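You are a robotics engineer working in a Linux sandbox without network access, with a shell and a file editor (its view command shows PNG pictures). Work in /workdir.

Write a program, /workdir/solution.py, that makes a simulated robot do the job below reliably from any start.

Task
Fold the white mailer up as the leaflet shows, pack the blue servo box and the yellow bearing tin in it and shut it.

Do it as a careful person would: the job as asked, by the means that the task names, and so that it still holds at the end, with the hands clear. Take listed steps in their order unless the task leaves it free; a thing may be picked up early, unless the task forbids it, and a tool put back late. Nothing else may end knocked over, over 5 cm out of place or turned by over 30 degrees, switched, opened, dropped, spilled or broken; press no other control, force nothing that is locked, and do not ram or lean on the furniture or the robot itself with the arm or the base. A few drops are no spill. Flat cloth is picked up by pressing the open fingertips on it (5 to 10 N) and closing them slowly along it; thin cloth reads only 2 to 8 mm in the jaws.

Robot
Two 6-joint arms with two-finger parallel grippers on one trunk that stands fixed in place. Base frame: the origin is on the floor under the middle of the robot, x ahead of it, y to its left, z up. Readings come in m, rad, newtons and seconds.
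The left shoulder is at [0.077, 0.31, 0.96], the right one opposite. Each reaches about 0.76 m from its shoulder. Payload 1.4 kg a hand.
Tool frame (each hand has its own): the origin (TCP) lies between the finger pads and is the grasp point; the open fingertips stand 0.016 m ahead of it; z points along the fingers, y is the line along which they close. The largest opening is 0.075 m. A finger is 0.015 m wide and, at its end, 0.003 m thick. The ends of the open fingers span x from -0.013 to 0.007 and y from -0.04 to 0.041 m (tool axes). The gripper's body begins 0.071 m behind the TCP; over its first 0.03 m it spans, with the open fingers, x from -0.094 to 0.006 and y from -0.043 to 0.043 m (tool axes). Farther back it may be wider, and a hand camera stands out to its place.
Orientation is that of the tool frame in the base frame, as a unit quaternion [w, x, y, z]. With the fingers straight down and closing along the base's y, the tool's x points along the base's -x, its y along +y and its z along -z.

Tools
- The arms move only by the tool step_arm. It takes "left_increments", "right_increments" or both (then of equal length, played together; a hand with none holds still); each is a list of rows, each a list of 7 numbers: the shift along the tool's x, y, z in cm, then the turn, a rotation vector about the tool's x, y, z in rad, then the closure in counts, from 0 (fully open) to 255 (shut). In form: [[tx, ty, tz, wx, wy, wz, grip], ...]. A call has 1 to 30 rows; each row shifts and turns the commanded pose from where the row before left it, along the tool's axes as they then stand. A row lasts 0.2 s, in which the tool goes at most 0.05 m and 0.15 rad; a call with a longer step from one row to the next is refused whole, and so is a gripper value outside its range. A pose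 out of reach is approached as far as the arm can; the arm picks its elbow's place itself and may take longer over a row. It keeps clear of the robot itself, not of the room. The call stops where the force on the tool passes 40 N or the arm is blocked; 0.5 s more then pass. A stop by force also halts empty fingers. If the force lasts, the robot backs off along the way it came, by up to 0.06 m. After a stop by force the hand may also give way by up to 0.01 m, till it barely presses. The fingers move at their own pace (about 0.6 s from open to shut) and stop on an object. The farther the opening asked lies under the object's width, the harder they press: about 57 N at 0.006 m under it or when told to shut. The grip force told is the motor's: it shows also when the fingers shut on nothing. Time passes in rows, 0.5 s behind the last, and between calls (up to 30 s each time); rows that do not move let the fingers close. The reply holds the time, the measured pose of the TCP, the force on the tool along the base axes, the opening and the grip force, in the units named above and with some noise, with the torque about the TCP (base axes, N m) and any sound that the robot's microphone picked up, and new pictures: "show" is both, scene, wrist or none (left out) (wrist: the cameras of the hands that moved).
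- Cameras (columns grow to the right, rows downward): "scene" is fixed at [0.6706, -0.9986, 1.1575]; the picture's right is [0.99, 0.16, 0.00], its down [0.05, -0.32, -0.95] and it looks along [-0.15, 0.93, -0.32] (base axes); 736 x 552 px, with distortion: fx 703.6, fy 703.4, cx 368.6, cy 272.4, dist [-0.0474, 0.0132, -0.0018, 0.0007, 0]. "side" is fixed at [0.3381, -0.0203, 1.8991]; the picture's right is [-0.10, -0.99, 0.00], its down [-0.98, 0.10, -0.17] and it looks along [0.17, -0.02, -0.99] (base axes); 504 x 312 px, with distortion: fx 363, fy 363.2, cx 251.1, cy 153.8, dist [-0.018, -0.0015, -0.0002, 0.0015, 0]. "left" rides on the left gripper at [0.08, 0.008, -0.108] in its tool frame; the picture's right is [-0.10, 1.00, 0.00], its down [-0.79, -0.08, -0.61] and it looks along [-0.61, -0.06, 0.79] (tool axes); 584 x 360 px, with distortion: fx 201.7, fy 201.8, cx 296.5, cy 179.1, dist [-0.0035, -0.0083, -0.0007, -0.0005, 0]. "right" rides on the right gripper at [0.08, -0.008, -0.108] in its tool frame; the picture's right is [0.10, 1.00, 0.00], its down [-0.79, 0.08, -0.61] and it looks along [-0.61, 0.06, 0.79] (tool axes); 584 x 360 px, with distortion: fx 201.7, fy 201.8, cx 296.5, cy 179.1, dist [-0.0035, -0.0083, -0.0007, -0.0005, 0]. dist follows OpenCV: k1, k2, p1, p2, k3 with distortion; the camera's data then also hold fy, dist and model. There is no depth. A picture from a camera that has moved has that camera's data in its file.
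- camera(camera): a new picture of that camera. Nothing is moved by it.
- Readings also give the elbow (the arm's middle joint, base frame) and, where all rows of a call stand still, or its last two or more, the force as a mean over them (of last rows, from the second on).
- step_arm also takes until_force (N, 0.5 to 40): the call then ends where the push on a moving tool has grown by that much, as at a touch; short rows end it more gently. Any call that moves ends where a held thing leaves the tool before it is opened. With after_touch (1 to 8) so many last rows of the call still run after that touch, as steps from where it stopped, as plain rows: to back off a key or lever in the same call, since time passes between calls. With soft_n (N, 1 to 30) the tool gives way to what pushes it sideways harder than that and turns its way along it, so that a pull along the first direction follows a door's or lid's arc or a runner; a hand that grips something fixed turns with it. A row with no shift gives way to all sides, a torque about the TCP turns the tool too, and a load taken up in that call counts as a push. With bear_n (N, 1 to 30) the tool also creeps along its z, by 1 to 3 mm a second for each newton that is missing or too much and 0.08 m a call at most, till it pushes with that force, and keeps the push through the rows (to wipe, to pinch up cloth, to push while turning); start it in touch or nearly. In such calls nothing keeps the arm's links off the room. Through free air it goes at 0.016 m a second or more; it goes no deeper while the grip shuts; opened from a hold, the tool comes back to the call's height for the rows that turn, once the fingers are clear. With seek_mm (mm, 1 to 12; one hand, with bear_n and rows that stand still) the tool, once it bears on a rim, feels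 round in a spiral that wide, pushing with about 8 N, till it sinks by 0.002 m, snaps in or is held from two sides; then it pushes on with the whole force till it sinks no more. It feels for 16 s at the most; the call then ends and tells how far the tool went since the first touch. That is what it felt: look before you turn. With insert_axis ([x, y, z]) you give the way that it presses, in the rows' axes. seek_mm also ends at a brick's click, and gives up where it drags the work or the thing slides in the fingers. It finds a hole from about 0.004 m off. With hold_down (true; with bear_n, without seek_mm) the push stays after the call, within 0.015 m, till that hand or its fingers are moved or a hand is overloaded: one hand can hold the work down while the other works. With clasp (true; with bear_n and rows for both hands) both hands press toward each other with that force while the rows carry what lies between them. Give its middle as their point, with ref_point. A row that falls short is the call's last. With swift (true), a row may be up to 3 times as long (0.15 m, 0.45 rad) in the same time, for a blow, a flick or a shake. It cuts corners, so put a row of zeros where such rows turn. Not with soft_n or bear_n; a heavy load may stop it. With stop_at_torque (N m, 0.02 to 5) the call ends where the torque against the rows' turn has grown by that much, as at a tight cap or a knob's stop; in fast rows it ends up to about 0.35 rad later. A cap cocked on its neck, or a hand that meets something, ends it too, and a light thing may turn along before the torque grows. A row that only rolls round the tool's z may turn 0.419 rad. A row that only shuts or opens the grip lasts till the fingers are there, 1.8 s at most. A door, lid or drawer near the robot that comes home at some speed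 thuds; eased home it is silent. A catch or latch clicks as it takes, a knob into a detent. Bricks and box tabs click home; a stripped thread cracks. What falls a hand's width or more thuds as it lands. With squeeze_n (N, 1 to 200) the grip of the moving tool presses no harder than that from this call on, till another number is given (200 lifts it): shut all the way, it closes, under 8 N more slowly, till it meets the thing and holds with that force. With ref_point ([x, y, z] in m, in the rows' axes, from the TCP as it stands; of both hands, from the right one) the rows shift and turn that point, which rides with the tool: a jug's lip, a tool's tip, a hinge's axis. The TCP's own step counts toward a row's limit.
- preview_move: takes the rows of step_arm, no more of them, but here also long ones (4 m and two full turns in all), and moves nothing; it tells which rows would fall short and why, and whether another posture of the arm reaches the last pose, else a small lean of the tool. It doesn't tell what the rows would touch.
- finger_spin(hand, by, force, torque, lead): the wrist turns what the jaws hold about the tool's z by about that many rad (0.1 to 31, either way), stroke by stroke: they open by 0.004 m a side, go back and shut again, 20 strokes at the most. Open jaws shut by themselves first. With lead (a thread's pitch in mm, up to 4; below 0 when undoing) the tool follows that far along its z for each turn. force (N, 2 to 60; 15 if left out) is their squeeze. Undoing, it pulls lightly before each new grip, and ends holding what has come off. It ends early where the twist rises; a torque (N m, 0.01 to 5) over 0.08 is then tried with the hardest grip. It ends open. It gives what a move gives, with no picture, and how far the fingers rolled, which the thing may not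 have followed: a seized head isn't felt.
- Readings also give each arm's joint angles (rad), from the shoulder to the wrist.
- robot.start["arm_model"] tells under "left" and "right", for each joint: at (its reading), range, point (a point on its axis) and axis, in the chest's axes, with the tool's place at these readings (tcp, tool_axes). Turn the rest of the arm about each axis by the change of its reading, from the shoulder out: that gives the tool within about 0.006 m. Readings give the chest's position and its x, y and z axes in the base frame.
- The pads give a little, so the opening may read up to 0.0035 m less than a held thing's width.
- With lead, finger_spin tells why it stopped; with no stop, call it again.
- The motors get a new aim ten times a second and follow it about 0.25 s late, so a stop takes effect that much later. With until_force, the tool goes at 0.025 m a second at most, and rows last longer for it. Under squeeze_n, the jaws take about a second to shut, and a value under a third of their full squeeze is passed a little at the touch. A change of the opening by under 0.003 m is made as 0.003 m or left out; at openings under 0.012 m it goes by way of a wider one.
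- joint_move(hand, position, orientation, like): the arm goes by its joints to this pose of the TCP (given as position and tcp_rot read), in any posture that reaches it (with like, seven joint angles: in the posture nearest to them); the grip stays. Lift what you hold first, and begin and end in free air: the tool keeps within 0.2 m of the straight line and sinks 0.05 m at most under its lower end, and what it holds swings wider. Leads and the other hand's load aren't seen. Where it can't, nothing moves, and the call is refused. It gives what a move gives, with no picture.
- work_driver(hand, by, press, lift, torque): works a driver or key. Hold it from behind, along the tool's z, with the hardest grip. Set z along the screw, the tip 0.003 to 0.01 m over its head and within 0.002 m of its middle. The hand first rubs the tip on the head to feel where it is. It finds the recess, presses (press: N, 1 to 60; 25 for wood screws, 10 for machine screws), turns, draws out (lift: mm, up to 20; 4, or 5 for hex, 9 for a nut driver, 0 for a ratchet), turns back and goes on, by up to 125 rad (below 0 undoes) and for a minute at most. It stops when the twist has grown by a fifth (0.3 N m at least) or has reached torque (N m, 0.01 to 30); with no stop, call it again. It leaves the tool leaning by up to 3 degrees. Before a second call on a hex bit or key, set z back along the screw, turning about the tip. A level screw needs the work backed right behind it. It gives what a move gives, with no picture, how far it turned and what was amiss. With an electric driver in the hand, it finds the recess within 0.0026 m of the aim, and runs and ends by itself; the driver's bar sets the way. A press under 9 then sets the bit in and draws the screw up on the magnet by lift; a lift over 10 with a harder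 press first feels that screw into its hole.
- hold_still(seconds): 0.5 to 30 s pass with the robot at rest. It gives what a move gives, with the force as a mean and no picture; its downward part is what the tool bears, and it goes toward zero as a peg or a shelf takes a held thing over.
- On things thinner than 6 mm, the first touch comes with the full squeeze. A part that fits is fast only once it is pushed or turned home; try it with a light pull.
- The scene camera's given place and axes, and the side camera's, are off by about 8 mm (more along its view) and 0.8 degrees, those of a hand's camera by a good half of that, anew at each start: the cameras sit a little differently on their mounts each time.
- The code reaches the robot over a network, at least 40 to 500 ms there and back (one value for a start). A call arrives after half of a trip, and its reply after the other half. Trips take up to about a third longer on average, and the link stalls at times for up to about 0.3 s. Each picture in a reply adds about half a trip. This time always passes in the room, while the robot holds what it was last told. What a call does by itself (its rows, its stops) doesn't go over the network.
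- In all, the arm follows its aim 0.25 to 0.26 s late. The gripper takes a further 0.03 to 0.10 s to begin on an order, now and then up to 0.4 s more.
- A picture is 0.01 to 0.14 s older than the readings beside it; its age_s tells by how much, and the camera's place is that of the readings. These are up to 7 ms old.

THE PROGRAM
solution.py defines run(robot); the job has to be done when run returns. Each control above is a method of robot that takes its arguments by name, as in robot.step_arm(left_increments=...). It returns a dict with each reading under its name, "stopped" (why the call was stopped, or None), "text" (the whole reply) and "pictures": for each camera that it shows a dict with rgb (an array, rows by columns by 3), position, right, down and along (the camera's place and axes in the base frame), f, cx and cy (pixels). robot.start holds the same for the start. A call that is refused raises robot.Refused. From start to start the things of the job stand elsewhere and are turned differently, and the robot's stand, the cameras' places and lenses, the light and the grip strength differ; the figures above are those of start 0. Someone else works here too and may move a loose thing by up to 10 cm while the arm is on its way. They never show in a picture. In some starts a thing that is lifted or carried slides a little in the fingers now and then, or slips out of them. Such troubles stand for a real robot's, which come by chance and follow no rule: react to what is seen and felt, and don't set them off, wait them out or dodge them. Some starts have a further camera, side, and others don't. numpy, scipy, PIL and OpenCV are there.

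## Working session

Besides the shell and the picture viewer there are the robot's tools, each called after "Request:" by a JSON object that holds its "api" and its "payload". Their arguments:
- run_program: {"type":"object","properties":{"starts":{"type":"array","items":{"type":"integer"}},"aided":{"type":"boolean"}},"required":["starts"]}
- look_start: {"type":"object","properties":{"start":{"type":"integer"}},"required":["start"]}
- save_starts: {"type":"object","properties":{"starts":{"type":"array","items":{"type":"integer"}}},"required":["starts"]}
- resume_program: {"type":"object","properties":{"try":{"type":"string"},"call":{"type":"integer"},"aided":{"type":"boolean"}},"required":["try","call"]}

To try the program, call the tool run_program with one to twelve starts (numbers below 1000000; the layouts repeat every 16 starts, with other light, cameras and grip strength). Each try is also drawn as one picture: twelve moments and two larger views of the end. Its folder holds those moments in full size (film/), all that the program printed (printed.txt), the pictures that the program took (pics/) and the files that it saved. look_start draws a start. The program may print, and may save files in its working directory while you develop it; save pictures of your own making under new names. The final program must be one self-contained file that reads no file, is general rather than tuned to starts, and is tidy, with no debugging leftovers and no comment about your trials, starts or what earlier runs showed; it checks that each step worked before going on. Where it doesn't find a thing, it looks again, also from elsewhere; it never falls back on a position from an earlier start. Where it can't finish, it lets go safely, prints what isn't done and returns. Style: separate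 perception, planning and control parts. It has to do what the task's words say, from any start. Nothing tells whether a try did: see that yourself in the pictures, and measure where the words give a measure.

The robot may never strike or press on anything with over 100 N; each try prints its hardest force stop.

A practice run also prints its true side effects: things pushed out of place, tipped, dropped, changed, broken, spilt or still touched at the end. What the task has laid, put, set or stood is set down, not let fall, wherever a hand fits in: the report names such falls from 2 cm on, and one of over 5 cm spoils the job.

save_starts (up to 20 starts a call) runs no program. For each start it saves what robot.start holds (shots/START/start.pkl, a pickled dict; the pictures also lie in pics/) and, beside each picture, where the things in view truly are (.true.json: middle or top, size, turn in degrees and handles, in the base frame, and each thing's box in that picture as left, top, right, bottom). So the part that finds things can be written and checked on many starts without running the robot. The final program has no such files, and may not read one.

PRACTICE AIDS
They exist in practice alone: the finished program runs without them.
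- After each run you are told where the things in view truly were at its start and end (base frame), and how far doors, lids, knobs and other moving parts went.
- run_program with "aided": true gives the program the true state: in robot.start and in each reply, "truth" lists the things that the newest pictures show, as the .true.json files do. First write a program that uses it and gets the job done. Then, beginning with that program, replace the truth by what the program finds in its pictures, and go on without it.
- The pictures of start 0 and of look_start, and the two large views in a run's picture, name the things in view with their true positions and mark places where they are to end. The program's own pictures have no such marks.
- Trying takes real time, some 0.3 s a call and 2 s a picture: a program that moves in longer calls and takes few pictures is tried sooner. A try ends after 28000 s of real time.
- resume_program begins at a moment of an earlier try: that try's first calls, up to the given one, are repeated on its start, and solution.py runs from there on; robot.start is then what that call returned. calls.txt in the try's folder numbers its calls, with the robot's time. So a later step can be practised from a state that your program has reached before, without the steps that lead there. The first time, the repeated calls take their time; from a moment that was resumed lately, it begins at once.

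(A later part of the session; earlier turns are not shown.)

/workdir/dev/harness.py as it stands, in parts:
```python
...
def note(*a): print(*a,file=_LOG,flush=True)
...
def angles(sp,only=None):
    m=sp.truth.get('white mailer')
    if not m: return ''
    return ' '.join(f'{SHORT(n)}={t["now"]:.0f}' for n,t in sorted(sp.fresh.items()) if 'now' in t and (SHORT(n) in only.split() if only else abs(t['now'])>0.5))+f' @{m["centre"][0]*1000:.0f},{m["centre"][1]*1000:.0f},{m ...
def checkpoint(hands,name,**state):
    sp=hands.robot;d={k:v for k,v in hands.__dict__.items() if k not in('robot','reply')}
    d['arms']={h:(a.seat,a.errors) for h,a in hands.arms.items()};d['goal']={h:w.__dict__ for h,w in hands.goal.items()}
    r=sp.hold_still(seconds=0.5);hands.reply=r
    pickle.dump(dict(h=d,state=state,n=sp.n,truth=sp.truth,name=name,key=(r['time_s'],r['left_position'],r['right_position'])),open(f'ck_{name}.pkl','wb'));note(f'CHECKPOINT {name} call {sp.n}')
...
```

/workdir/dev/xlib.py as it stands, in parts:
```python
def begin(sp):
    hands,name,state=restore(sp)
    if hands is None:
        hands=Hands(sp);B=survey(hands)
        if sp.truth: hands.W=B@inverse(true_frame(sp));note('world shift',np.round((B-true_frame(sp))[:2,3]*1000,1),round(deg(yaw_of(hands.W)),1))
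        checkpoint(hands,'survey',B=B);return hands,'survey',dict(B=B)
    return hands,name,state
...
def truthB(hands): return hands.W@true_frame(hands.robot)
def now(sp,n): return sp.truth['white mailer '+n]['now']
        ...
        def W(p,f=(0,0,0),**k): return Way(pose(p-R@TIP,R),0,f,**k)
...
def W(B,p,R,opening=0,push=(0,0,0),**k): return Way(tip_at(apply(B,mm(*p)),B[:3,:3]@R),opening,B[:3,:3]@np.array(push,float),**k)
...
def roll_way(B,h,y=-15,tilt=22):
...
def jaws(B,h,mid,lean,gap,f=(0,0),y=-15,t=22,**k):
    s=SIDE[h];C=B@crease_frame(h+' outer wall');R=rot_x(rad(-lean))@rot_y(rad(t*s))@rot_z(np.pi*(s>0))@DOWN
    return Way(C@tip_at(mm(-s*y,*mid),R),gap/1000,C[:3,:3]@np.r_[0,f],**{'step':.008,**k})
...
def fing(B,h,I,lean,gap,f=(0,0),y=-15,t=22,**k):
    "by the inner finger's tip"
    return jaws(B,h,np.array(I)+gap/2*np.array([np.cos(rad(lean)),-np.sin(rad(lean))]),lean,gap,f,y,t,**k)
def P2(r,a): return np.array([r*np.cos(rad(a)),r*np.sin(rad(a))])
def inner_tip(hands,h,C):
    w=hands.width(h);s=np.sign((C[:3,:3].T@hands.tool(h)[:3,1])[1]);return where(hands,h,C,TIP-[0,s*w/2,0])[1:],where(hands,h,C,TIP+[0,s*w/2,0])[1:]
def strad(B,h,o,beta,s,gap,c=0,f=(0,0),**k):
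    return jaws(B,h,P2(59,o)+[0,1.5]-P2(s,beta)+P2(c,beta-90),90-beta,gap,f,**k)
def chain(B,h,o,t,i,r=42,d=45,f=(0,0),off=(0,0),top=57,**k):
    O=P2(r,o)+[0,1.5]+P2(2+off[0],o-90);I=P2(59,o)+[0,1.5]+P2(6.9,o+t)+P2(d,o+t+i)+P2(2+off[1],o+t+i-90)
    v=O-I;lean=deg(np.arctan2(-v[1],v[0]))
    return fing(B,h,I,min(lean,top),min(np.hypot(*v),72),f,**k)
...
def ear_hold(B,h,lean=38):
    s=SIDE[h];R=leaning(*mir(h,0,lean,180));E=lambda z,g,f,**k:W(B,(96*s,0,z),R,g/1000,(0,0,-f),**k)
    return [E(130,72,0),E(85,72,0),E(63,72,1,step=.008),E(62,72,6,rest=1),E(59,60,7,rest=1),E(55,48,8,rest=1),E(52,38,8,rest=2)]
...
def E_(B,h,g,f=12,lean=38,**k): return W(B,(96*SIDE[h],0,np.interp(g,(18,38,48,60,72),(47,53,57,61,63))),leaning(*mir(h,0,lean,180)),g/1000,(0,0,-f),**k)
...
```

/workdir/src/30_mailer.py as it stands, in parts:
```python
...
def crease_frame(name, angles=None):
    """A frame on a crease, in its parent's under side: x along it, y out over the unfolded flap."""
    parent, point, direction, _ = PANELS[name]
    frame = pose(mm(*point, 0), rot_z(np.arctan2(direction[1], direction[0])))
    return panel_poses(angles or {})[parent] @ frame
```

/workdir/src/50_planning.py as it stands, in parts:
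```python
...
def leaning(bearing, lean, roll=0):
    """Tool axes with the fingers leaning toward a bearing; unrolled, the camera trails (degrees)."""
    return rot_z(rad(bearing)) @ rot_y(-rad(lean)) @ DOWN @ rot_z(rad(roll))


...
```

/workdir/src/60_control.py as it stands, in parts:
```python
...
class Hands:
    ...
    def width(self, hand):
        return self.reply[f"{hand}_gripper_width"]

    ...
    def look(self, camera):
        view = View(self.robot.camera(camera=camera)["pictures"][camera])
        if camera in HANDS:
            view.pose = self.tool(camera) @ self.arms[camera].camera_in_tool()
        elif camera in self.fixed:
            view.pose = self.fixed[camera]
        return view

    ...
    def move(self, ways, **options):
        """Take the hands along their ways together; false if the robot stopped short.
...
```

```bash
cd /workdir; cat src/40_perception.py; for r in 043 044 048 050; do echo "--- $r"; awk '/^def main/{p=1} p' runs/${r}_start2/solution.py | tail -40; done
```

```text
# ======================================================================================
# Perception
# ======================================================================================

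class View:
    """A picture with its lens and the camera's pose (x right, y down, z along)."""

    def __init__(self, picture):
        self.rgb = np.ascontiguousarray(picture["rgb"])
        u, _, v = np.linalg.svd(np.array([picture[k] for k in ("right", "down", "along")], float).T)
        self.pose = pose(picture["position"], u @ v)
        self.focal = np.array([picture["f"], picture.get("fy", picture["f"])], float)
        self.centre = np.array([picture["cx"], picture["cy"]], float)
        self.distortion = np.array(picture.get("dist", np.zeros(5)), float)
        self.size = np.array(self.rgb.shape[1::-1])
        colour = self.rgb.astype(np.float32)
        self.grey = gaussian_filter(colour.mean(2), 0.7)
        self.blue = gaussian_filter(np.log(colour[..., 2] + 15), 0.7)
        self.paleness = gaussian_filter(np.log((colour[..., 2] + 8) / (colour[..., 0] + 8)), 1.0)
        dark = (self.grey < 0.42 * np.percentile(self.grey, 85)).astype(np.uint8)
        self.dark = cv2.morphologyEx(dark, cv2.MORPH_OPEN, np.ones((5, 5), np.uint8))

    def project(self, points, camera=None):
        """Pixels of points; those behind the camera land far outside the picture."""
        camera = self.pose if camera is None else camera
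        local = (points - camera[:3, 3]) @ camera[:3, :3]
        depth = np.maximum(local[..., 2], 1e-4)
        x, y = local[..., 0] / depth, local[..., 1] / depth
        k1, k2, p1, p2, k3 = self.distortion
        r2 = np.minimum(x * x + y * y, 1.2 * ((self.size / 2 / self.focal)**2).sum())
        scale = 1 + r2 * (k1 + r2 * (k2 + r2 * k3))
        xc, yc = np.clip(x, -2, 2), np.clip(y, -2, 2)
        bent = np.stack([x * scale + 2 * p1 * xc * yc + p2 * (r2 + 2 * xc * xc),
                         y * scale + p1 * (r2 + 2 * yc * yc) + 2 * p2 * xc * yc], -1)
        return bent * self.focal + self.centre

    def inside(self, pixels, border=3):
        return ((pixels > border) & (pixels < self.size - 1 - border)).all(-1)

    def rays(self, pixels):
        lens = np.array([[self.focal[0], 0, self.centre[0]], [0, self.focal[1], self.centre[1]],
                         [0, 0, 1]])
        flat = cv2.undistortPoints(np.asarray(pixels, float).reshape(-1, 1, 2), lens,
                                   self.distortion).reshape(-1, 2)
        return np.column_stack([flat, np.ones(len(flat))]) @ self.pose[:3, :3].T

    def on_plane(self, pixels, z):
        rays, eye = self.rays(pixels), self.pose[:3, 3]
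        return eye + rays * ((z - eye[2]) / np.minimum(rays[:, 2], -1e-3))[:, None]


def sample(image, pixels, order=1):
    return map_coordinates(image, [pixels[..., 1], pixels[..., 0]], order=order, mode="nearest")


def search_blank(views, near=None):
    """The flat blank's rough place on the table by its shape, and how well it matches."""
    cell, half = 0.004, 75
    centre, reach = ((0.42, 0.0), (80, 110)) if near is None else (near[:2, 3], (36, 36))
    xs, ys = (c + cell * np.arange(-r - half, r + half + 1) for c, r in zip(centre, reach))
    table = np.stack([*np.meshgrid(xs, ys), np.full((len(ys), len(xs)), TABLE_Z + BOARD)], -1)
    evidence = np.zeros(table.shape[:2], np.float32)
    for view in views:
        pixels = view.project(table)
        seen = view.inside(pixels) & (sample(view.dark, pixels, 0) == 0)
        pale = sample(view.paleness, pixels)
        if seen.sum() > 500:
            wood = np.percentile(pale[seen], 25)
            white = max(np.percentile(pale[seen], 97), wood + 0.2)
            evidence += seen * np.clip((pale - (wood + white) / 2) * 3 / (white - wood), -1, 1)
    evidence = np.clip(evidence, -1, 1).astype(np.float32)
    x, y = np.meshgrid(*[cell * np.arange(-half, half + 1)] * 2)
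    mask = blank_mask(x, y).astype(np.float32)
    template = (2 * mask - 1) * np.abs(mask - gaussian_filter(mask, 4))
    template /= np.abs(template).sum()
    yaws = np.arange(-180, 180, 3.0) if near is None else deg(yaw_of(near)) + np.arange(-45, 46, 1.5)
    best = (-1.0, None)
    for yaw in yaws:
        turn = cv2.getRotationMatrix2D((half, half), -yaw, 1)
        scores = cv2.matchTemplate(evidence, cv2.warpAffine(template, turn, template.shape),
                                   cv2.TM_CCORR)
        _, score, _, (i, j) = cv2.minMaxLoc(scores)
        if score > best[0]:
            best = (score, on_table(xs[i + half], ys[j + half], rad(yaw)))
    return best[1], best[0]


RIM, RIM_NORMALS = blank_rim()


def strongest_step(steps, offsets):
    """For each row of a filter's answers the place of its peak, between samples, and its height."""
    k = np.clip(steps.argmax(1), 1, len(offsets) - 2)
    a, b, c = (steps[np.arange(len(k)), k + d] for d in (-1, 0, 1))
    fraction = np.clip(0.5 * (a - c) / np.minimum(a - 2 * b + c, -1e-9), -1, 1)
    return offsets[k] + fraction * (offsets[1] - offsets[0]), b


class Sighting:
    """A camera's pose in the flat blank's frame, fitted to the rim in one picture."""

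    def __init__(self, view, blank):
        start, shift = inverse(blank) @ view.pose, np.zeros(6)
        hidden = cv2.dilate(view.dark, np.ones((7, 7), np.uint8))
        along = np.cross([0, 0, 1], RIM_NORMALS)

        def camera(v):
            return pose(start[:3, 3] + v[:3], rot_exp(v[3:]) @ start[:3, :3])

        self.count = 0
        for radius in (14, 10, 7, 5, 3, 3):
            pixels = view.project(RIM, camera(shift))
            tangent = view.project(RIM + 0.001 * along, camera(shift)) - pixels
            normal = np.column_stack([-tangent[:, 1], tangent[:, 0]])
            normal /= np.linalg.norm(normal, axis=1)[:, None] + 1e-9
            offsets = np.arange(-radius - 0.5, radius + 0.6, 0.5)
            profile = sample(view.paleness if radius > 5 else view.blue,
                             pixels[:, None] + offsets[None, :, None] * normal[:, None])
            offset, height = strongest_step(profile[:, :-2] - profile[:, 2:], offsets[1:-1])
            found = pixels + offset[:, None] * normal
            use = (height > 0.035) & view.inside(found) & (sample(hidden, found, 0) == 0)
            if use.sum() < 40:
                return

            def misfit(v):
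                off = ((view.project(RIM[use], camera(v)) - found[use]) * normal[use]).sum(1)
                return np.concatenate([off, 20 * v[:3], 4 * v[3:]])

            fit = least_squares(misfit, shift, loss="cauchy", f_scale=max(0.5, radius / 5),
                                x_scale=0.01, max_nfev=12)
            shift = fit.x
        close = np.abs(fit.fun[:-6]) < 0.8
        if close.mean() > 0.7:
            self.count = close.sum()
        self.camera = camera(shift)
        self.covariance = 0.35 * np.linalg.inv(fit.jac.T @ fit.jac)

    def misfit(self, camera, slack=0.0):
        """How far another pose of the camera lies from the sighting, in standard deviations."""
        off = np.concatenate([camera[:3, 3] - self.camera[:3, 3],
                              rot_log(camera[:3, :3] @ self.camera[:3, :3].T)])
        spread = self.covariance + np.diag([0.0004 + slack] * 3 + [0.0015 + 3 * slack] * 3)**2
        return np.linalg.solve(np.linalg.cholesky(spread), off)


FINGERTIP_CORNERS = np.array([mm(6.0, -38.8, 14.0), mm(6.0, 38.8, 14.0)])


def find_fingertips(views, seat):
    """The pixels of the open fingertips, which stay dark in all pictures of a hand's camera."""
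    brightest = np.max([v.rgb.mean(2) / np.percentile(v.grey, 85) for v in views], 0)
    found = []
    for u, v in views[0].project(FINGERTIP_CORNERS, seat).astype(int) - 20:
        window = cv2.resize(brightest[v:v + 48, u:u + 41].astype(np.float32), None, fx=5, fy=5,
                            interpolation=cv2.INTER_CUBIC)
        level = (np.percentile(window[-50:], 8) + np.median(window[:60])) / 2
        count, labels, stats, _ = cv2.connectedComponentsWithStats((window < level).astype(np.uint8))
        rows, columns = np.nonzero(labels == 1 + stats[1:, 4].argmax()) if count > 1 else ([0], [0])
        top = np.min(rows)
        if top < 3:
            return None
        found.append([u + (columns[rows < top + 8].mean() + 0.5) / 5 - 0.5, v + top / 5 - 0.5])
    return np.array(found)


def calibrate(arms, records, fingertips, places):
    """Fit the arms' errors and the blank's places to the sightings of the flat blank.

    A record is (hand, joints, heading, sighting, index into places). Returns the places
    and each record's misfit.
    """
    loads = [weight_load(hand, q) for hand, q, *_ in records]

    def unpack(x):
        for k, hand in enumerate(HANDS):
            arms[hand].errors = x[36 * k:36 * k + 36].reshape(6, 6) * ArmModel.SPREAD
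        return [on_table(*v) for v in 0.01 * x[72:].reshape(-1, 3)]

    def sighting_misfits(x):
        blanks = unpack(x)
        seats = {hand: arms[hand].camera_in_tool() for hand in HANDS}
        return [seen.misfit(inverse(blanks[k]) @ arms[hand].tool(q, heading, load) @ seats[hand])
                for (hand, q, heading, seen, k), load in zip(records, loads)]

    def misfit(x):
        parts = sighting_misfits(x)
        for hand, (view, pixels) in fingertips.items():
            seat = arms[hand].camera_in_tool()
            parts.append((view.project(FINGERTIP_CORNERS, seat) - pixels).ravel() / 0.25)
        off = np.concatenate(parts)
        return np.concatenate([off / (1 + (off / 4)**2)**0.25, x[:72]])

    start = np.concatenate([(arms[hand].errors / ArmModel.SPREAD).ravel() for hand in HANDS]
                           + [100 * np.array([*T[:2, 3], yaw_of(T)]) for T in places])
    x = least_squares(misfit, start, max_nfev=10, ftol=1e-4).x
    return unpack(x), [np.linalg.norm(m) for m in sighting_misfits(x)]


--- 043
def main(sp):
    hands,name,S=begin(sp);B=truthB(hands);L='left';C=B@crease_frame('left outer wall');A={}
    def st(t): note(t,*inner_tip(hands,L,C),round(hands.width(L)*1000),hands.reply['left_gripper_force'],angles(sp,'LOW LWT LIW FW BW LFE LBE'))
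    hands.move({L:[fing(B,L,P2(103,70),55,40),fing(B,L,P2(108,45),55,10,step=.02),fing(B,L,P2(150,50),45,10,step=.02)]},squeeze_n=25);st('re')
    o=now(sp,'left outer wall')
    hands.move({L:[strad(B,L,o,o+22,-78,40,step=.02),strad(B,L,o,o+22,7,40,step=.012)]});st('in')
    hands.move({L:strad(B,L,o,o+35,7,25)});st('in')
    hands.move({L:strad(B,L,o,o+40,5,0,rest=3)});st('sq');hands.look('left')
    for oo,b in((35,95),(28,105),(22,117)):
        hands.move({L:strad(B,L,oo,b,2,0,f=P2(2,oo-90))});st((oo,b))
    sp.hold_still(seconds=3);hands.look('left')
    hands.move({L:[strad(B,L,25,100,0,35,rest=2),strad(B,L,25,90,-80,35,step=.02)]});st('off')
    checkpoint(hands,'prefold',B=B)
    hands.move({L:[fing(B,L,(85,100),50,0,step=.02),fing(B,L,(80,70),50,0,step=.02)]});st('out')
    for I,lean,gap,f in(((45,85),55,20,(-.5,0)),((5,92),55,40,(-.8,0)),((-28,88),55,58,(-.8,-.6)),((-41,70),45,60,(0,-1.2)),((-43,50),22,50,(0,-1.2)),((-35,34),8,38,(0,-1.2)),((-22,25),0,25,(0,-1.2))):
        hands.move({L:fing(B,L,I,lean,gap,f)},squeeze_n=12);st(I)
    hands.move({L:jaws(B,L,(-3.5,23),0,0,(0,-3),rest=3)},squeeze_n=12);st('sq12')
    hands.move({L:jaws(B,L,(-3.5,23),0,0,(0,-3),rest=3)},squeeze_n=30);st('sq30')
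    hands.look('left')
    hands.move({L:roll_way(B,L)[-1]});st('off');hands.look('left')
    checkpoint(hands,'lside',B=B)
--- 044
def main(sp):
    hands,name,S=begin(sp);B=truthB(hands);L='left';C=B@crease_frame('left outer wall');A={}
    def st(t): note(t,*inner_tip(hands,L,C),round(hands.width(L)*1000),hands.reply['left_gripper_force'],angles(sp,'LOW LWT LIW FW BW LFE LBE').split('@')[0])
    hands.move({L:[fing(B,L,(85,110),50,30,step=.02),chain(B,L,30,48,18,off=(15,15),step=.02)]},squeeze_n=10);st('out')
    for s,r,d,f in(((45,48,18),42,45,(-.3,0)),((60,52,22),42,45,(-.6,0)),((75,55,25),42,45,(-1,0)),((88,58,28),40,45,(-1.3,-.3)),((89,70,45),38,42,(-.5,-1.5)),((89,80,55),33,42,(-.3,-1.5)),((89,85,70),26,40,(-.3,-1.2))):
        hands.move({L:chain(B,L,*s,r,d,f)});st(s)
    hands.move({L:jaws(B,L,(-3.5,23),0,0,(0,-3),rest=3)},squeeze_n=10);st('sq10')
    hands.move({L:jaws(B,L,(-3.5,23),0,0,(0,-3),rest=3)},squeeze_n=30);st('sq30')
    hands.look('left')
    hands.move({L:roll_way(B,L)[-1]});st('off');hands.look('left')
    checkpoint(hands,'lside',B=B)
--- 048
def main(sp):
    hands,name,S=begin(sp);L='left';R='right';B=truthB(hands)
    leave(hands,R,B);on,off=holder(hands,L,B,(35,20),(165,35,-25),18);hands.move({L:on})
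    ears(hands,R);B=truthB(hands);leave(hands,L,B)
    on,off=holder(hands,R,B,(35,10),(165,30,-25),18);hands.move({R:on})
    B=truthB(hands);C=B@crease_frame('left outer wall')
    def st(t): note(t,*inner_tip(hands,L,C),round(hands.width(L)*1000),hands.reply['left_gripper_force'],angles(sp,'LOW LWT LIW FW BW LFE LBE RFE RBE'))
    enter,rise,over,home,off=roll_way(B,L)
    hands.move({L:enter+rise[:3]+[fing(B,L,P2(100,60),55,15,P2(.8,150),t=13),fing(B,L,P2(100,85),55,35,P2(.8,170),t=18)]},squeeze_n=12);st('risen')
    hands.move({L:[fing(B,L,P2(100,60),55,30,step=.02),fing(B,L,P2(88,40),55,20,step=.02)]});st('back')
    leave(hands,R,B);checkpoint(hands,'raised')
    B=truthB(hands);w=ear_hold(B,R)
    hands.move({R:w[:4]});st('on');note(where(hands,R,B))
    for k in w[4:]: hands.move({R:k});st('close');note(where(hands,R,B),hands.width(R))
    hands.look('right');hands.look('scene')
    checkpoint(hands,'earhold')
--- 050
def main(sp):
    hands,name,S=begin(sp);L='left';R='right';B=truthB(hands)
    hands.move({R:ear_hold(B,R)[:3]+[E_(B,R,72,rest=1)]});note(angles(sp))
    roll(hands,L,B,other=R)
    checkpoint(hands,'lside')
```

```bash
cd /workdir; for r in 043 044 048 050; do echo "--- $r"; sed 's/  */ /g;s/\[ /[/g' runs/${r}_start2/log.txt | cut -c1-170; done; ls runs/050_start2 runs/050_start2/pics
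```

```text
--- 043
resumed /workdir/runs/038_start2/ck_risen.pkl 0.001
re [96.3 117.6] [104.8 109.2] 12 0.0 BW=77 FW=77 LIW=22 LOW=38 LWT=1 @394,3,-85
in [26.8 43.2] [61.5 23.2] 40 0.2 BW=77 FW=77 LBE=77 LFE=82 LIW=22 LOW=38 LWT=1 @394,3,-85
in [33. 36.9] [57. 29.7] 25 0.3 BW=77 FW=77 LBE=77 LFE=82 LIW=22 LOW=39 LWT=1 @394,3,-85
sq [38.7 38.4] [46.1 36.8] 8 22.9 BW=77 FW=77 LBE=77 LFE=82 LIW=13 LOW=40 LWT=32 @394,3,-85
(35, 95) [33.5 44.9] [39.5 45.1] 6 28.3 BW=77 FW=77 LBE=77 LFE=82 LIW=4 LOW=51 LWT=42 @394,3,-85
(28, 105) [45. 30.7] [52.7 32.6] 8 26.7 BW=77 FW=77 LBE=77 LFE=82 LIW=4 LOW=29 LWT=78 @394,3,-85
(22, 117) [55.6 23.1] [58.2 24.5] 3 22.0 BW=77 FW=77 LBE=77 LFE=82 LIW=17 LOW=16 LWT=86 @394,3,-85
off [37.9 106.3] [72.9 106.5] 35 0.0 BW=77 FW=78 LBE=77 LFE=82 LIW=18 LOW=25 LWT=48 @394,3,-85
CHECKPOINT prefold call 155
out [81.1 68.9] [81.1 68.9] 0 0.0 BW=77 FW=78 LBE=77 LFE=82 LIW=18 LOW=25 LWT=48 @394,3,-85
(45, 85) [44.8 84.9] [56.3 68.5] 20 0.1 BW=77 FW=78 LBE=77 LFE=82 LIW=18 LOW=36 LWT=48 @395,3,-85
(5, 92) [5.2 97.7] [27.6 64.5] 40 0.1 BW=76 FW=78 LBE=78 LFE=82 LIW=20 LOW=55 LWT=63 @395,3,-85
(-28, 88) [-38.1 115.3] [-9.9 65.5] 57 0.0 BW=81 FW=81 LBE=130 LFE=127 LIW=16 LOW=89 LWT=79 @395,3,-85
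(-41, 70) [-53.6 111.6] [-18. 64.] 60 0.1 BW=84 FW=84 LBE=136 LFE=134 LIW=15 LOW=94 LWT=78 @395,3,-85
(-43, 50) [-63.9 87. ] [-21.5 63.9] 48 0.1 BW=84 FW=84 LBE=135 LFE=133 LIW=16 LOW=93 LWT=78 @395,3,-85
(-35, 34) [-58.5 72.1] [-21.4 63.2] 38 0.1 BW=84 FW=84 LBE=135 LFE=133 LIW=16 LOW=93 LWT=78 @395,3,-85
(-22, 25) [-47.3 64.6] [-21.9 62.4] 26 0.0 BW=84 FW=84 LBE=134 LFE=133 LIW=16 LOW=93 LWT=78 @395,3,-85
sq12 [-23. 62.3] [-23. 62.3] 0 36.5 BW=84 FW=84 LBE=134 LFE=132 LIW=18 LOW=93 LWT=77 @395,3,-85
sq30 [-22.9 62.2] [-22.9 62.2] 0 36.3 BW=84 FW=84 LBE=134 LFE=132 LIW=19 LOW=93 LWT=77 @395,3,-85
off [-21.1 85.7] [8.9 85.4] 30 0.1 BW=80 FW=79 LBE=83 LFE=83 LIW=24 LOW=66 LWT=66 @395,3,-85
CHECKPOINT lside call 169
calls 169 real 61
--- 044
resumed /workdir/runs/043_start2/ck_prefold.pkl 0.0004
out [65.2 82.8] [104.9 22.8] 72 0.0 BW=77 FW=78 LBE=77 LFE=82 LIW=18 LOW=25 LWT=48 
(45, 48, 18) [27.2 95.3] [61.4 42.4] 63 0.2 BW=77 FW=78 LBE=77 LFE=82 LIW=18 LOW=42 LWT=53 
(60, 52, 22) [-3.3 94.7] [31.1 41.9] 63 0.1 BW=76 FW=78 LBE=78 LFE=82 LIW=21 LOW=56 LWT=60 
(75, 55, 25) [-27.5 86.9] [14.2 43.5] 60 0.3 BW=75 FW=77 LBE=84 LFE=85 LIW=21 LOW=74 LWT=60 
(88, 58, 28) [-47. 74.8] [5. 44.5] 60 0.3 BW=75 FW=77 LBE=90 LFE=88 LIW=24 LOW=87 LWT=62 
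(89, 70, 45) [-47. 53.9] [1.5 44.7] 49 0.0 BW=75 FW=77 LBE=98 LFE=97 LIW=49 LOW=91 LWT=60 
(89, 80, 55) [-38.2 42.5] [0.5 42.7] 39 1.6 BW=76 FW=77 LBE=97 LFE=97 LIW=77 LOW=91 LWT=52 
(89, 85, 70) [-30.4 39.8] [1.1 40.9] 32 6.8 BW=76 FW=77 LBE=96 LFE=96 LIW=91 LOW=92 LWT=48 
sq10 [-23.9 38.5] [2.6 37.8] 26 7.1 BW=76 FW=77 LBE=91 LFE=91 LIW=102 LOW=90 LWT=45 
sq30 [-19.4 38. ] [2.6 37.3] 22 26.8 BW=77 FW=77 LBE=89 LFE=89 LIW=110 LOW=89 LWT=43 
off [-17.1 86.4] [12.9 86.4] 30 0.1 BW=77 FW=77 LBE=77 LFE=82 LIW=57 LOW=51 LWT=48 
CHECKPOINT lside call 169
calls 169 real 22
--- 048
resumed /workdir/runs/046_start2/ck_lears.pkl 0.0004
ear al90 r37 th140 BW=73 FW=69 RBE=-8 RFE=148 @397,4,-87
ear al-92 r41 th139 BW=70 FW=68 RBE=138 RFE=84 @397,4,-87
BW=70 FW=68 LBE=75 LFE=81 LLW=26 RFE=84 RIW=21 RWT=1 @397,4,-87
risen [8.6 105.5] [28.5 76.7] 35 0.1 BW=70 FW=68 LBE=81 LFE=81 LIW=34 LOW=70 LWT=8 RBE=78 RFE=84 @397,4,-87
back [67.3 57.8] [78.8 41.4] 20 0.1 BW=70 FW=68 LBE=75 LFE=81 LIW=23 LOW=36 LWT=2 RBE=78 RFE=84 @397,4,-87
CHECKPOINT raised call 119
on [68.4 57.5] [79.9 41.1] 20 0.0 BW=70 LBE=75 LFE=81 LIW=23 LOW=35 LWT=2 RBE=74 RFE=84 @397,3,-86
[94.4 2.7 63.5]
close [68.4 57.5] [79.9 41.1] 20 0.1 BW=75 LBE=75 LFE=81 LIW=23 LOW=35 LWT=2 RBE=75 RFE=85 @397,3,-86
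[94.6 2. 61.5] 0.062
close [68.4 57.5] [79.9 41.1] 20 0.0 BW=82 LBE=75 LFE=81 LIW=23 LOW=35 LWT=2 RBE=74 RFE=86 @397,3,-86
[94.4 1.1 58. ] 0.0483
close [68.4 57.5] [79.9 41.1] 20 0.0 LBE=81 LFE=81 LIW=23 LOW=35 LWT=2 RBE=75 RFE=87 @397,3,-86
[94.6 -0. 54.2] 0.0377
CHECKPOINT earhold call 126
calls 126 real 52
--- 050
resumed /workdir/runs/048_start2/ck_raised.pkl 0.0003
BW=70 LBE=75 LFE=81 LIW=23 LOW=35 LWT=2 RBE=74 RFE=84 RIW=21 RWT=1 @397,3,-86
risen [7.8 81.8] [30.5 49.2] 40 0.2 LBE=86 LFE=87 LIW=23 LLW=26 LOW=82 LWT=3 @397,3,-86
closed 28 [7.8 81.8] [30.5 49.2] 40 0.1 LBE=89 LFE=89 LIW=25 LLW=1 LOW=82 LWT=3 @397,3,-86
(-3, 77) [-3.5 82.6] [21. 46.4] 44 0.0 LBE=89 LFE=89 LIW=33 LLW=-5 LOW=86 LWT=7 @397,3,-86
(-9, 75) [-10.8 80.5] [12.3 46.6] 41 0.8 LBE=90 LFE=90 LIW=39 LLW=-5 LOW=90 LWT=10 @397,3,-86
(-14, 70) [-13.9 78. ] [9.9 48.4] 38 0.7 LBE=90 LFE=90 LIW=47 LLW=-5 LOW=90 LWT=14 @397,3,-86
(-19, 64) [-17.5 72.6] [6.4 48. ] 34 1.2 LBE=90 LFE=90 LIW=60 LLW=-4 LOW=90 LWT=24 @397,3,-86
closed 16 [-18.1 71.2] [6. 46.8] 34 1.6 LBE=90 LFE=90 LIW=63 LLW=-3 LOW=90 LWT=26 @397,3,-86
(89, 80, 45) [-26. 59.7] [2.4 45.4] 32 0.5 LBE=90 LFE=90 LIW=89 LLW=-3 LOW=90 LWT=28 @397,3,-86
(89, 88, 55) [-27.7 43.9] [0.8 39.6] 29 0.7 FW=90 LBE=90 LFE=90 LIW=116 LOW=90 LWT=24 @397,3,-86
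(89, 90, 70) [-21.4 31.5] [1.5 33. ] 23 0.8 FW=90 LBE=90 LFE=90 LIW=134 LOW=90 LWT=23 @397,3,-86
sq10 [-17.2 31.1] [1.3 30.8] 18 7.9 FW=90 LBE=90 LFE=90 LIW=133 LOW=90 LWT=28 @397,3,-86
sq30 [-12.9 30.7] [0.6 30.6] 14 26.4 FW=90 LBE=90 LFE=90 LIW=130 LOW=91 LWT=38 @397,3,-86
off [-18.5 85.9] [11.7 85.7] 30 0.0 LBE=89 LFE=89 LIW=102 LLW=-3 LOW=87 LWT=24 @397,3,-86 tilt 1
CHECKPOINT lside call 135
calls 135 real 45
runs/050_start2:
calls.txt
ck_lside.pkl
film
film.png
log.txt
pics
printed.txt
shots.pkl
solution.py

runs/050_start2/pics:
175_left.json
175_left.png
```

```bash
cd /workdir; cat > dev/x.py <<'EOF'
def main(sp):
    hands,name,S=begin(sp);L='left';R='right';B=truthB(hands);C=B@crease_frame(L+' outer wall');H='L'
    def st(t): note(t,*inner_tip(hands,L,C),round(hands.width(L)*1000),hands.reply[L+'_gripper_force'],np.round(C[:3,:3].T@hands.reply[L+'_contact_force'])[1:],angles(sp,f'{H}OW {H}WT {H}IW FW BW {H}FE {H}BE {H}LW'))
    hands.move({L:[fing(B,L,(-45,85),10,60,step=.02),chain(B,L,88,30,100,40,42,off=(5,5))]},squeeze_n=10);st('over')
    hands.move({L:[fing(B,L,(-25,38),0,27,(0,-1)),jaws(B,L,(-4,36),0,0,(0,-1),rest=3)]});st('sq')
    for z,f in((32,8),(28,15),(24,22),(20,28)):
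        hands.move({L:jaws(B,L,(-4,z),0,0,(0,-f),rest=2)});st(f)
    hands.move({L:jaws(B,L,(-4,20),0,0,(0,-28),rest=3)},squeeze_n=25);st('sq25')
    hands.look(L)
    hands.move({L:jaws(B,L,(-4,22),0,0,(0,-2),rest=1)})
    hands.move({L:roll_way(B,L)[-1]});st('off');hands.look(L)
    checkpoint(hands,'lside2')
EOF
dev/mk dev/x.py
```

```text
(no output)
```

Request:
{"api": "resume_program", "payload": {"try": "050_start2", "call": 135, "aided": true}}

```text
start 2: the program ran to its end; ended at 408 s after 12 calls; force stops 0; side effects: parcel right front ear is still touched; parcel right back ear is still touched; picture: runs/051_start2/film.png
truly, at the start (base frame, m): white mailer middle [0.41, 0.05, 0.741], turned -77.0 degrees; blue servo box middle [0.467, 0.336, 0.75], turned -33.0 degrees; white mailer inside top [0.414, 0.051, 0.743], turned -77.0 degrees; yellow bearing tin middle [0.488, -0.346, 0.748], turned 44.0 degrees; white mailer right front ear middle [0.354, -0.086, 0.741], turned to -0.0 degrees (shut 90.0, open 0.0); white mailer right outer wall middle [0.438, -0.075, 0.741], turned to -0.0 degrees (shut 90.0, open 0.0); white mailer right wall top middle [0.445, -0.107, 0.741], turned to 0.0 degrees (shut 90.0, open 0.0); white mailer right inner wall middle [0.453, -0.138, 0.741], turned to 0.0 degrees (shut 90.0, open 0.0); white mailer front wall middle [0.326, 0.031, 0.741], turned to 0.0 degrees (shut 90.0, open 0.0); white mailer right back ear middle [0.519, -0.048, 0.741], turned to 0.0 degrees (shut 90.0, open 0.0); white mailer back wall middle [0.494, 0.069, 0.741], turned to -0.0 degrees (shut 90.0, open 0.0); white mailer left front ear middle [0.301, 0.148, 0.741], turned to -0.0 degrees (shut 90.0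, open 0.0); white mailer left outer wall middle [0.381, 0.175, 0.741], turned to -0.0 degrees (shut 90.0, open 0.0); white mailer right lid wing middle [0.601, -0.018, 0.741], turned to 0.0 degrees (shut 90.0, open 0.0); white mailer left inner wall middle [0.367, 0.238, 0.741], turned to 0.0 degrees (shut 90.0, open 0.0); white mailer left wall top middle [0.374, 0.207, 0.741], turned to 0.0 degrees (shut 90.0, open 0.0)
truly, at the end (base frame, m): white mailer middle [0.397, 0.004, 0.746], turned -86.0 degrees; blue servo box middle [0.467, 0.336, 0.75], turned -33.0 degrees; white mailer inside top [0.401, 0.005, 0.747], turned -86.0 degrees; yellow bearing tin middle [0.488, -0.346, 0.748], turned 44.0 degrees; white mailer left wall top middle [0.391, 0.097, 0.812], turned to 38.6 degrees (shut 90.0, open 0.0); white mailer right back ear middle [0.435, -0.095, 0.769], turned to 77.0 degrees (shut 90.0, open 0.0); white mailer right front ear middle [0.372, -0.095, 0.77], turned to 86.8 degrees (shut 90.0, open 0.0); white mailer left inner wall middle [0.393, 0.071, 0.799], turned to 81.4 degrees (shut 90.0, open 0.0); white mailer right outer wall middle [0.405, -0.123, 0.742], turned to 3.0 degrees (shut 90.0, open 0.0); white mailer left front ear middle [0.36, 0.096, 0.778], turned to 89.6 degrees (shut 90.0, open 0.0); white mailer left outer wall middle [0.391, 0.101, 0.78], turned to 89.9 degrees (shut 90.0, open 0.0); white mailer right lid wing middle [0.459, -0.106, 0.856], turned to 0.0 degrees (shut 90.0, open 0.0); white mailer right wall top middle [0.407, -0.156, 0.742], turned to 0.5 degrees (shut 90.0, open 0.0); white mailer left back ear middle [0.422, 0.1, 0.778], turned to 89.6 degrees (shut 90.0, open 0.0); white mailer left lid wing middle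 [0.446, 0.111, 0.865], turned to -2.5 degrees (shut 90.0, open 0.0); white mailer right inner wall middle [0.409, -0.186, 0.753], turned to 21.1 degrees (shut 90.0, open 0.0)
truly, parts that move: white mailer right front ear turns from 90 (shut) to 0 (open) degrees: -0 at the start, -0 to 87.8 on the way, 86.8 at the end; white mailer right outer wall turns from 90 (shut) to 0 (open) degrees: -0 at the start, -0 to 3 on the way, 3 at the end; white mailer right wall top turns from 90 (shut) to 0 (open) degrees: 0 at the start, 0 to 0.6 on the way, 0.5 at the end; white mailer right inner wall turns from 90 (shut) to 0 (open) degrees: 0 at the start, 0 to 21.1 on the way, 21.1 at the end; white mailer front wall turns from 90 (shut) to 0 (open) degrees: 0 at the start, 0 to 90.2 on the way, 90.2 at the end; white mailer right back ear turns from 90 (shut) to 0 (open) degrees: 0 at the start, 0 to 78 on the way, 77 at the end; white mailer back wall turns from 90 (shut) to 0 (open) degrees: -0 at the start, -0 to 70.2 on the way, 70.2 at the end; white mailer left front ear turns from 90 (shut) to 0 (open) degrees: -0 at the start, -0 to 90.3 on the way, 89.6 at the end
```

```bash
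cd /workdir; dev/lg
```

```text
resumed /workdir/runs/050_start2/ck_lside.pkl 0.0007
over [-37.5 48. ] [10.6 43.2] 48 0.0 [2. 2.] FW=90 LBE=89 LFE=89 LIW=101 LOW=87 LWT=24 @397,3,-86
sq [-20.2 40. ] [2.8 39.4] 23 3.3 [-1. 0.] FW=90 LBE=90 LFE=90 LIW=128 LOW=89 LWT=22 @397,3,-86
8 [-14.9 38.5] [0.1 38.3] 15 8.8 [-0. 11.] FW=90 LBE=90 LFE=90 LIW=132 LOW=90 LWT=32 @397,3,-86
15 [-14.3 27.5] [0.4 27.3] 15 7.0 [-1. 13.] FW=90 LBE=90 LFE=90 LIW=128 LOW=90 LWT=43 @397,3,-86
22 [-12. 9.8] [0.5 9.5] 12 8.8 [-4. 11.] FW=90 LBE=90 LFE=90 LIW=124 LOW=90 LWT=51 @397,3,-86
28 [-11.8 9.1] [0.7 8.8] 12 8.8 [-4. 21.] FW=90 LBE=90 LFE=90 LIW=123 LOW=90 LWT=52 @397,3,-86
sq25 [-9.6 9. ] [0.7 8.8] 10 20.6 [-2. 23.] FW=90 LBE=90 LFE=90 LIW=123 LOW=90 LWT=55 @397,3,-86
off [-19. 87.8] [11.2 87.5] 30 0.1 [0. -1.] LBE=90 LFE=90 LIW=82 LLW=-2 LOW=90 LWT=40 @397,4,-86 tilt 3
CHECKPOINT lside2 call 147
calls 147 real 18
```

```bash
cd /workdir; cat > dev/x.py <<'EOF'
def main(sp):
    hands,name,S=begin(sp);L='left';R='right';B=truthB(hands);C=B@crease_frame(L+' outer wall');H='L'
    def st(t): note(t,*inner_tip(hands,L,C),round(hands.width(L)*1000),hands.reply[L+'_gripper_force'],np.round(C[:3,:3].T@hands.reply[L+'_contact_force'])[1:],angles(sp,f'{H}OW {H}WT {H}IW FW BW {H}FE {H}BE {H}LW'))
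    Rr=leaning(0,15,-20)
    def P(y,z,f=(0,0),**k): return W(B,(-98.3-y,-15,z),Rr,0,(-f[0],0,f[1]),**k)
    hands.move({L:[P(0,110),P(-3,85,step=.02),P(-3,69,(0,-1),step=.008,rest=1)]});st('on')
    for y,z,f in((-3.5,67,(-1,-6)),(-4,66,(-2,-12)),(-5,64,(-3,-18)),(-5,62,(-3,-25)),(-5,62,(-3,-32))):
        hands.move({L:P(y,z,f,rest=2)});st(f)
    hands.look(L);hands.look('scene')
    hands.move({L:[P(-5,64),P(-5,90)]});st('off')
    checkpoint(hands,'lside2')
EOF
dev/mk dev/x.py
```

```text
(no output)
```

Request:
{"api": "resume_program", "payload": {"try": "050_start2", "call": 135, "aided": true}}

```text
start 2: the program ran to its end; ended at 406 s after 10 calls; force stops 0; side effects: parcel right front ear is still touched; parcel right back ear is still touched; picture: runs/052_start2/film.png
truly, at the start (base frame, m): white mailer middle [0.41, 0.05, 0.741], turned -77.0 degrees; blue servo box middle [0.467, 0.336, 0.75], turned -33.0 degrees; white mailer inside top [0.414, 0.051, 0.743], turned -77.0 degrees; yellow bearing tin middle [0.488, -0.346, 0.748], turned 44.0 degrees; white mailer right front ear middle [0.354, -0.086, 0.741], turned to -0.0 degrees (shut 90.0, open 0.0); white mailer right outer wall middle [0.438, -0.075, 0.741], turned to -0.0 degrees (shut 90.0, open 0.0); white mailer right wall top middle [0.445, -0.107, 0.741], turned to 0.0 degrees (shut 90.0, open 0.0); white mailer right inner wall middle [0.453, -0.138, 0.741], turned to 0.0 degrees (shut 90.0, open 0.0); white mailer front wall middle [0.326, 0.031, 0.741], turned to 0.0 degrees (shut 90.0, open 0.0); white mailer right back ear middle [0.519, -0.048, 0.741], turned to 0.0 degrees (shut 90.0, open 0.0); white mailer back wall middle [0.494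, 0.069, 0.741], turned to -0.0 degrees (shut 90.0, open 0.0); white mailer left front ear middle [0.301, 0.148, 0.741], turned to -0.0 degrees (shut 90.0, open 0.0); white mailer left outer wall middle [0.381, 0.175, 0.741], turned to -0.0 degrees (shut 90.0, open 0.0); white mailer right lid wing middle [0.601, -0.018, 0.741], turned to 0.0 degrees (shut 90.0, open 0.0); white mailer left inner wall middle [0.367, 0.238, 0.741], turned to 0.0 degrees (shut 90.0, open 0.0); white mailer left wall top middle [0.374, 0.207, 0.741], turned to 0.0 degrees (shut 90.0, open 0.0)
truly, at the end (base frame, m): white mailer middle [0.397, 0.003, 0.742], turned -86.0 degrees; blue servo box middle [0.467, 0.336, 0.75], turned -33.0 degrees; white mailer inside top [0.401, 0.003, 0.743], turned -86.0 degrees; yellow bearing tin middle [0.488, -0.346, 0.748], turned 44.0 degrees; white mailer right back ear middle [0.435, -0.096, 0.769], turned to 76.8 degrees (shut 90.0, open 0.0); white mailer left wall top middle [0.39, 0.106, 0.803], turned to 58.6 degrees (shut 90.0, open 0.0); white mailer right front ear middle [0.372, -0.096, 0.77], turned to 86.5 degrees (shut 90.0, open 0.0); white mailer left inner wall middle [0.392, 0.076, 0.794], turned to 60.1 degrees (shut 90.0, open 0.0); white mailer right outer wall middle [0.405, -0.125, 0.742], turned to 0.9 degrees (shut 90.0, open 0.0); white mailer left lid wing middle [0.442, 0.114, 0.857], turned to 5.2 degrees (shut 90.0, open 0.0); white mailer left outer wall middle [0.39, 0.105, 0.771], turned to 82.2 degrees (shut 90.0, open 0.0); white mailer right lid wing middle [0.458, -0.103, 0.856], turned to 0.0 degrees (shut 90.0, open 0.0); white mailer left front ear middle [0.359, 0.096, 0.77], turned to 89.0 degrees (shut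 90.0, open 0.0); white mailer right wall top middle [0.407, -0.158, 0.742], turned to 0.5 degrees (shut 90.0, open 0.0); white mailer left back ear middle [0.421, 0.1, 0.769], turned to 89.2 degrees (shut 90.0, open 0.0); white mailer right inner wall middle [0.409, -0.188, 0.753], turned to 21.1 degrees (shut 90.0, open 0.0)
truly, parts that move: white mailer right front ear turns from 90 (shut) to 0 (open) degrees: -0 at the start, -0 to 86.5 on the way, 86.5 at the end; white mailer right outer wall turns from 90 (shut) to 0 (open) degrees: -0 at the start, -0 to 0.9 on the way, 0.9 at the end; white mailer right wall top turns from 90 (shut) to 0 (open) degrees: 0 at the start, 0 to 0.6 on the way, 0.5 at the end; white mailer right inner wall turns from 90 (shut) to 0 (open) degrees: 0 at the start, 0 to 21.1 on the way, 21.1 at the end; white mailer front wall turns from 90 (shut) to 0 (open) degrees: 0 at the start, 0 to 90.3 on the way, 90.3 at the end; white mailer right back ear turns from 90 (shut) to 0 (open) degrees: 0 at the start, 0 to 76.9 on the way, 76.8 at the end; white mailer back wall turns from 90 (shut) to 0 (open) degrees: -0 at the start, -0 to -0 on the way, -0 at the end; white mailer left front ear turns from 90 (shut) to 0 (open) degrees: -0 at the start, -0 to 89.3 on the way, 89 at the end
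```

```bash
cd /workdir; dev/lg
```

```text
resumed /workdir/runs/050_start2/ck_lside.pkl 0.0007
on [-0.5 70. ] [-0.5 70. ] 0 17.4 [0. 2.] LBE=89 LFE=89 LIW=97 LLW=-2 LOW=86 LWT=23 @397,3,-86
(-1, -6) [-0.4 69.5] [-0.4 69.5] 0 18.0 [2. 8.] LBE=89 LFE=89 LIW=96 LLW=-3 LOW=86 LWT=23 @397,3,-86
(-2, -12) [-0.9 70.1] [-0.9 70.1] 0 17.1 [3. 15.] LBE=89 LFE=89 LIW=96 LLW=-3 LOW=86 LWT=23 @397,3,-86
(-3, -18) [-1.1 70.9] [-1.1 70.9] 0 17.5 [4. 22.] LBE=89 LFE=89 LIW=92 LLW=-3 LOW=86 LWT=25 @397,3,-86
(-3, -25) [0.1 67.3] [0.1 67.3] 0 17.1 [2. 28.] LBE=89 LFE=89 LIW=84 LLW=-3 LOW=86 LWT=30 @397,3,-86
(-3, -32) [-0.1 67.3] [-0.1 67.3] 0 16.9 [2. 36.] LBE=89 LFE=89 LIW=67 LLW=-3 LOW=84 LWT=45 @397,3,-86
off [-4.2 90.4] [-4.2 90.4] 0 17.2 [0. -2.] LBE=89 LFE=89 LIW=57 LLW=5 LOW=82 LWT=61 @397,3,-86
CHECKPOINT lside2 call 145
calls 145 real 15
```

```bash
cd /workdir; cat >> dev/xlib.py <<'EOF'
def side_log(hands,L,B):
    sp=hands.robot;C=B@crease_frame(L+' outer wall');H=L[0].upper()
    def st(t): note(t,*inner_tip(hands,L,C),round(hands.width(L)*1000),hands.reply[L+'_gripper_force'],np.round(C[:3,:3].T@hands.reply[L+'_contact_force'])[1:],angles(sp,f'{H}OW {H}WT {H}IW FW BW {H}FE {H}BE {H}LW'))
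    return st
def prefold(hands,L,B):
    sp=hands.robot;st=side_log(hands,L,B);o=now(sp,L+' outer wall')
    hands.move({L:[fing(B,L,P2(150,35),45,10,step=.02),strad(B,L,o,o+22,-78,40,step=.02),strad(B,L,o,o+22,7,40,step=.012)]},squeeze_n=25);st('in')
    hands.move({L:[strad(B,L,o,o+35,7,25),strad(B,L,o,o+40,5,0,rest=3)]});st('sq')
    for oo,b in((35,95),(28,105),(22,117)):
        hands.move({L:strad(B,L,oo,b,2,0,f=P2(2,oo-90))});st((oo,b))
    sp.hold_still(seconds=2)
    hands.move({L:[strad(B,L,25,100,0,35,rest=2),strad(B,L,25,90,-80,35,step=.02)]});st('off')
EOF
cat > dev/x.py <<'EOF'
def main(sp):
    hands,name,S=begin(sp);L='left';R='right';B=truthB(hands);st=side_log(hands,L,B)
    hands.move({R:ear_hold(B,R)[:3]+[E_(B,R,72,rest=1)]});note(angles(sp))
    prefold(hands,L,B);checkpoint(hands,'prefold')
    hands.move({L:[fing(B,L,(85,110),50,30,step=.02),chain(B,L,30,48,18,off=(15,15),step=.02)]},squeeze_n=10);st('out')
    for s,r,d,f in(((45,48,18),42,45,(-.3,0)),((60,52,22),42,45,(-.6,0)),((75,55,25),42,45,(-1,0)),((82,55,25),42,45,(-1,0))):
        hands.move({L:chain(B,L,*s,r,d,f)});st(s)
    hands.move({R:[E_(B,R,g,rest=1) for g in(60,48,36,26)]});st('closed')
    for s,r,d,f in(((88,58,28),40,45,(-1.3,-.3)),((89,70,45),38,42,(-.5,-1.5)),((89,80,55),33,42,(-.3,-1.5)),((89,85,70),26,40,(-.3,-1.2))):
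        hands.move({L:chain(B,L,*s,r,d,f)});st(s)
    hands.move({L:jaws(B,L,(-3.5,28),0,0,(0,-3),rest=3)},squeeze_n=10);st('sq10')
    hands.move({L:jaws(B,L,(-3.5,24),0,0,(0,-12),rest=3)},squeeze_n=20);st('sq20')
    hands.look('left')
    hands.move({L:jaws(B,L,(-4,22),0,0,(0,-2),rest=1)})
    hands.move({L:roll_way(B,L)[-1]});st('off');hands.look('left')
    checkpoint(hands,'lside')
EOF
dev/mk dev/x.py
```

```text
(no output)
```

Request:
{"api": "resume_program", "payload": {"try": "048_start2", "call": 119, "aided": true}}

```text
start 2: the program ran to its end; ended at 413 s after 26 calls; force stops 0; side effects: parcel right front ear is still touched; parcel right back ear is still touched; picture: runs/053_start2/film.png
truly, at the start (base frame, m): white mailer middle [0.41, 0.05, 0.741], turned -77.0 degrees; blue servo box middle [0.467, 0.336, 0.75], turned -33.0 degrees; white mailer inside top [0.414, 0.051, 0.743], turned -77.0 degrees; yellow bearing tin middle [0.488, -0.346, 0.748], turned 44.0 degrees; white mailer right front ear middle [0.354, -0.086, 0.741], turned to -0.0 degrees (shut 90.0, open 0.0); white mailer right outer wall middle [0.438, -0.075, 0.741], turned to -0.0 degrees (shut 90.0, open 0.0); white mailer right wall top middle [0.445, -0.107, 0.741], turned to 0.0 degrees (shut 90.0, open 0.0); white mailer right inner wall middle [0.453, -0.138, 0.741], turned to 0.0 degrees (shut 90.0, open 0.0); white mailer front wall middle [0.326, 0.031, 0.741], turned to 0.0 degrees (shut 90.0, open 0.0); white mailer right back ear middle [0.519, -0.048, 0.741], turned to 0.0 degrees (shut 90.0, open 0.0); white mailer back wall middle [0.494, 0.069, 0.741], turned to -0.0 degrees (shut 90.0, open 0.0); white mailer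 left front ear middle [0.301, 0.148, 0.741], turned to -0.0 degrees (shut 90.0, open 0.0); white mailer left outer wall middle [0.381, 0.175, 0.741], turned to -0.0 degrees (shut 90.0, open 0.0); white mailer right lid wing middle [0.601, -0.018, 0.741], turned to 0.0 degrees (shut 90.0, open 0.0); white mailer left inner wall middle [0.367, 0.238, 0.741], turned to 0.0 degrees (shut 90.0, open 0.0); white mailer left wall top middle [0.374, 0.207, 0.741], turned to 0.0 degrees (shut 90.0, open 0.0)
truly, at the end (base frame, m): white mailer middle [0.397, 0.003, 0.742], turned -86.0 degrees; blue servo box middle [0.467, 0.336, 0.75], turned -33.0 degrees; white mailer inside top [0.401, 0.003, 0.743], turned -86.0 degrees; yellow bearing tin middle [0.488, -0.346, 0.748], turned 44.0 degrees; white mailer left inner wall middle [0.392, 0.091, 0.803], turned to 58.8 degrees (shut 90.0, open 0.0); white mailer right back ear middle [0.435, -0.096, 0.769], turned to 76.3 degrees (shut 90.0, open 0.0); white mailer right front ear middle [0.371, -0.093, 0.77], turned to 90.9 degrees (shut 90.0, open 0.0); white mailer left wall top middle [0.39, 0.121, 0.799], turned to 52.3 degrees (shut 90.0, open 0.0); white mailer right outer wall middle [0.405, -0.125, 0.742], turned to 0.9 degrees (shut 90.0, open 0.0); white mailer left front ear middle [0.359, 0.097, 0.77], turned to 87.7 degrees (shut 90.0, open 0.0); white mailer right lid wing middle [0.457, -0.102, 0.856], turned to 0.0 degrees (shut 90.0, open 0.0); white mailer left outer wall middle [0.39, 0.112, 0.769], turned to 67.8 degrees (shut 90.0, open 0.0); white mailer left lid wing middle [0.44, 0.114, 0.856], turned to 7.7 degrees (shut 90.0, open 0.0); white mailer right wall top middle [0.407, -0.158, 0.743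], turned to 0.5 degrees (shut 90.0, open 0.0); white mailer left back ear middle [0.422, 0.1, 0.769], turned to 88.7 degrees (shut 90.0, open 0.0); white mailer right inner wall middle [0.409, -0.188, 0.754], turned to 21.1 degrees (shut 90.0, open 0.0)
truly, parts that move: white mailer right front ear turns from 90 (shut) to 0 (open) degrees: -0 at the start, -0 to 91 on the way, 90.9 at the end; white mailer right outer wall turns from 90 (shut) to 0 (open) degrees: -0 at the start, -0 to 1 on the way, 0.9 at the end; white mailer right wall top turns from 90 (shut) to 0 (open) degrees: 0 at the start, 0 to 0.6 on the way, 0.5 at the end; white mailer right inner wall turns from 90 (shut) to 0 (open) degrees: 0 at the start, 0 to 21.1 on the way, 21.1 at the end; white mailer front wall turns from 90 (shut) to 0 (open) degrees: 0 at the start, 0 to 89.5 on the way, 89.1 at the end; white mailer right back ear turns from 90 (shut) to 0 (open) degrees: 0 at the start, 0 to 78 on the way, 76.3 at the end; white mailer back wall turns from 90 (shut) to 0 (open) degrees: -0 at the start, -0 to 70.4 on the way, 70.4 at the end; white mailer left front ear turns from 90 (shut) to 0 (open) degrees: -0 at the start, -0 to 89.5 on the way, 87.7 at the end
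```

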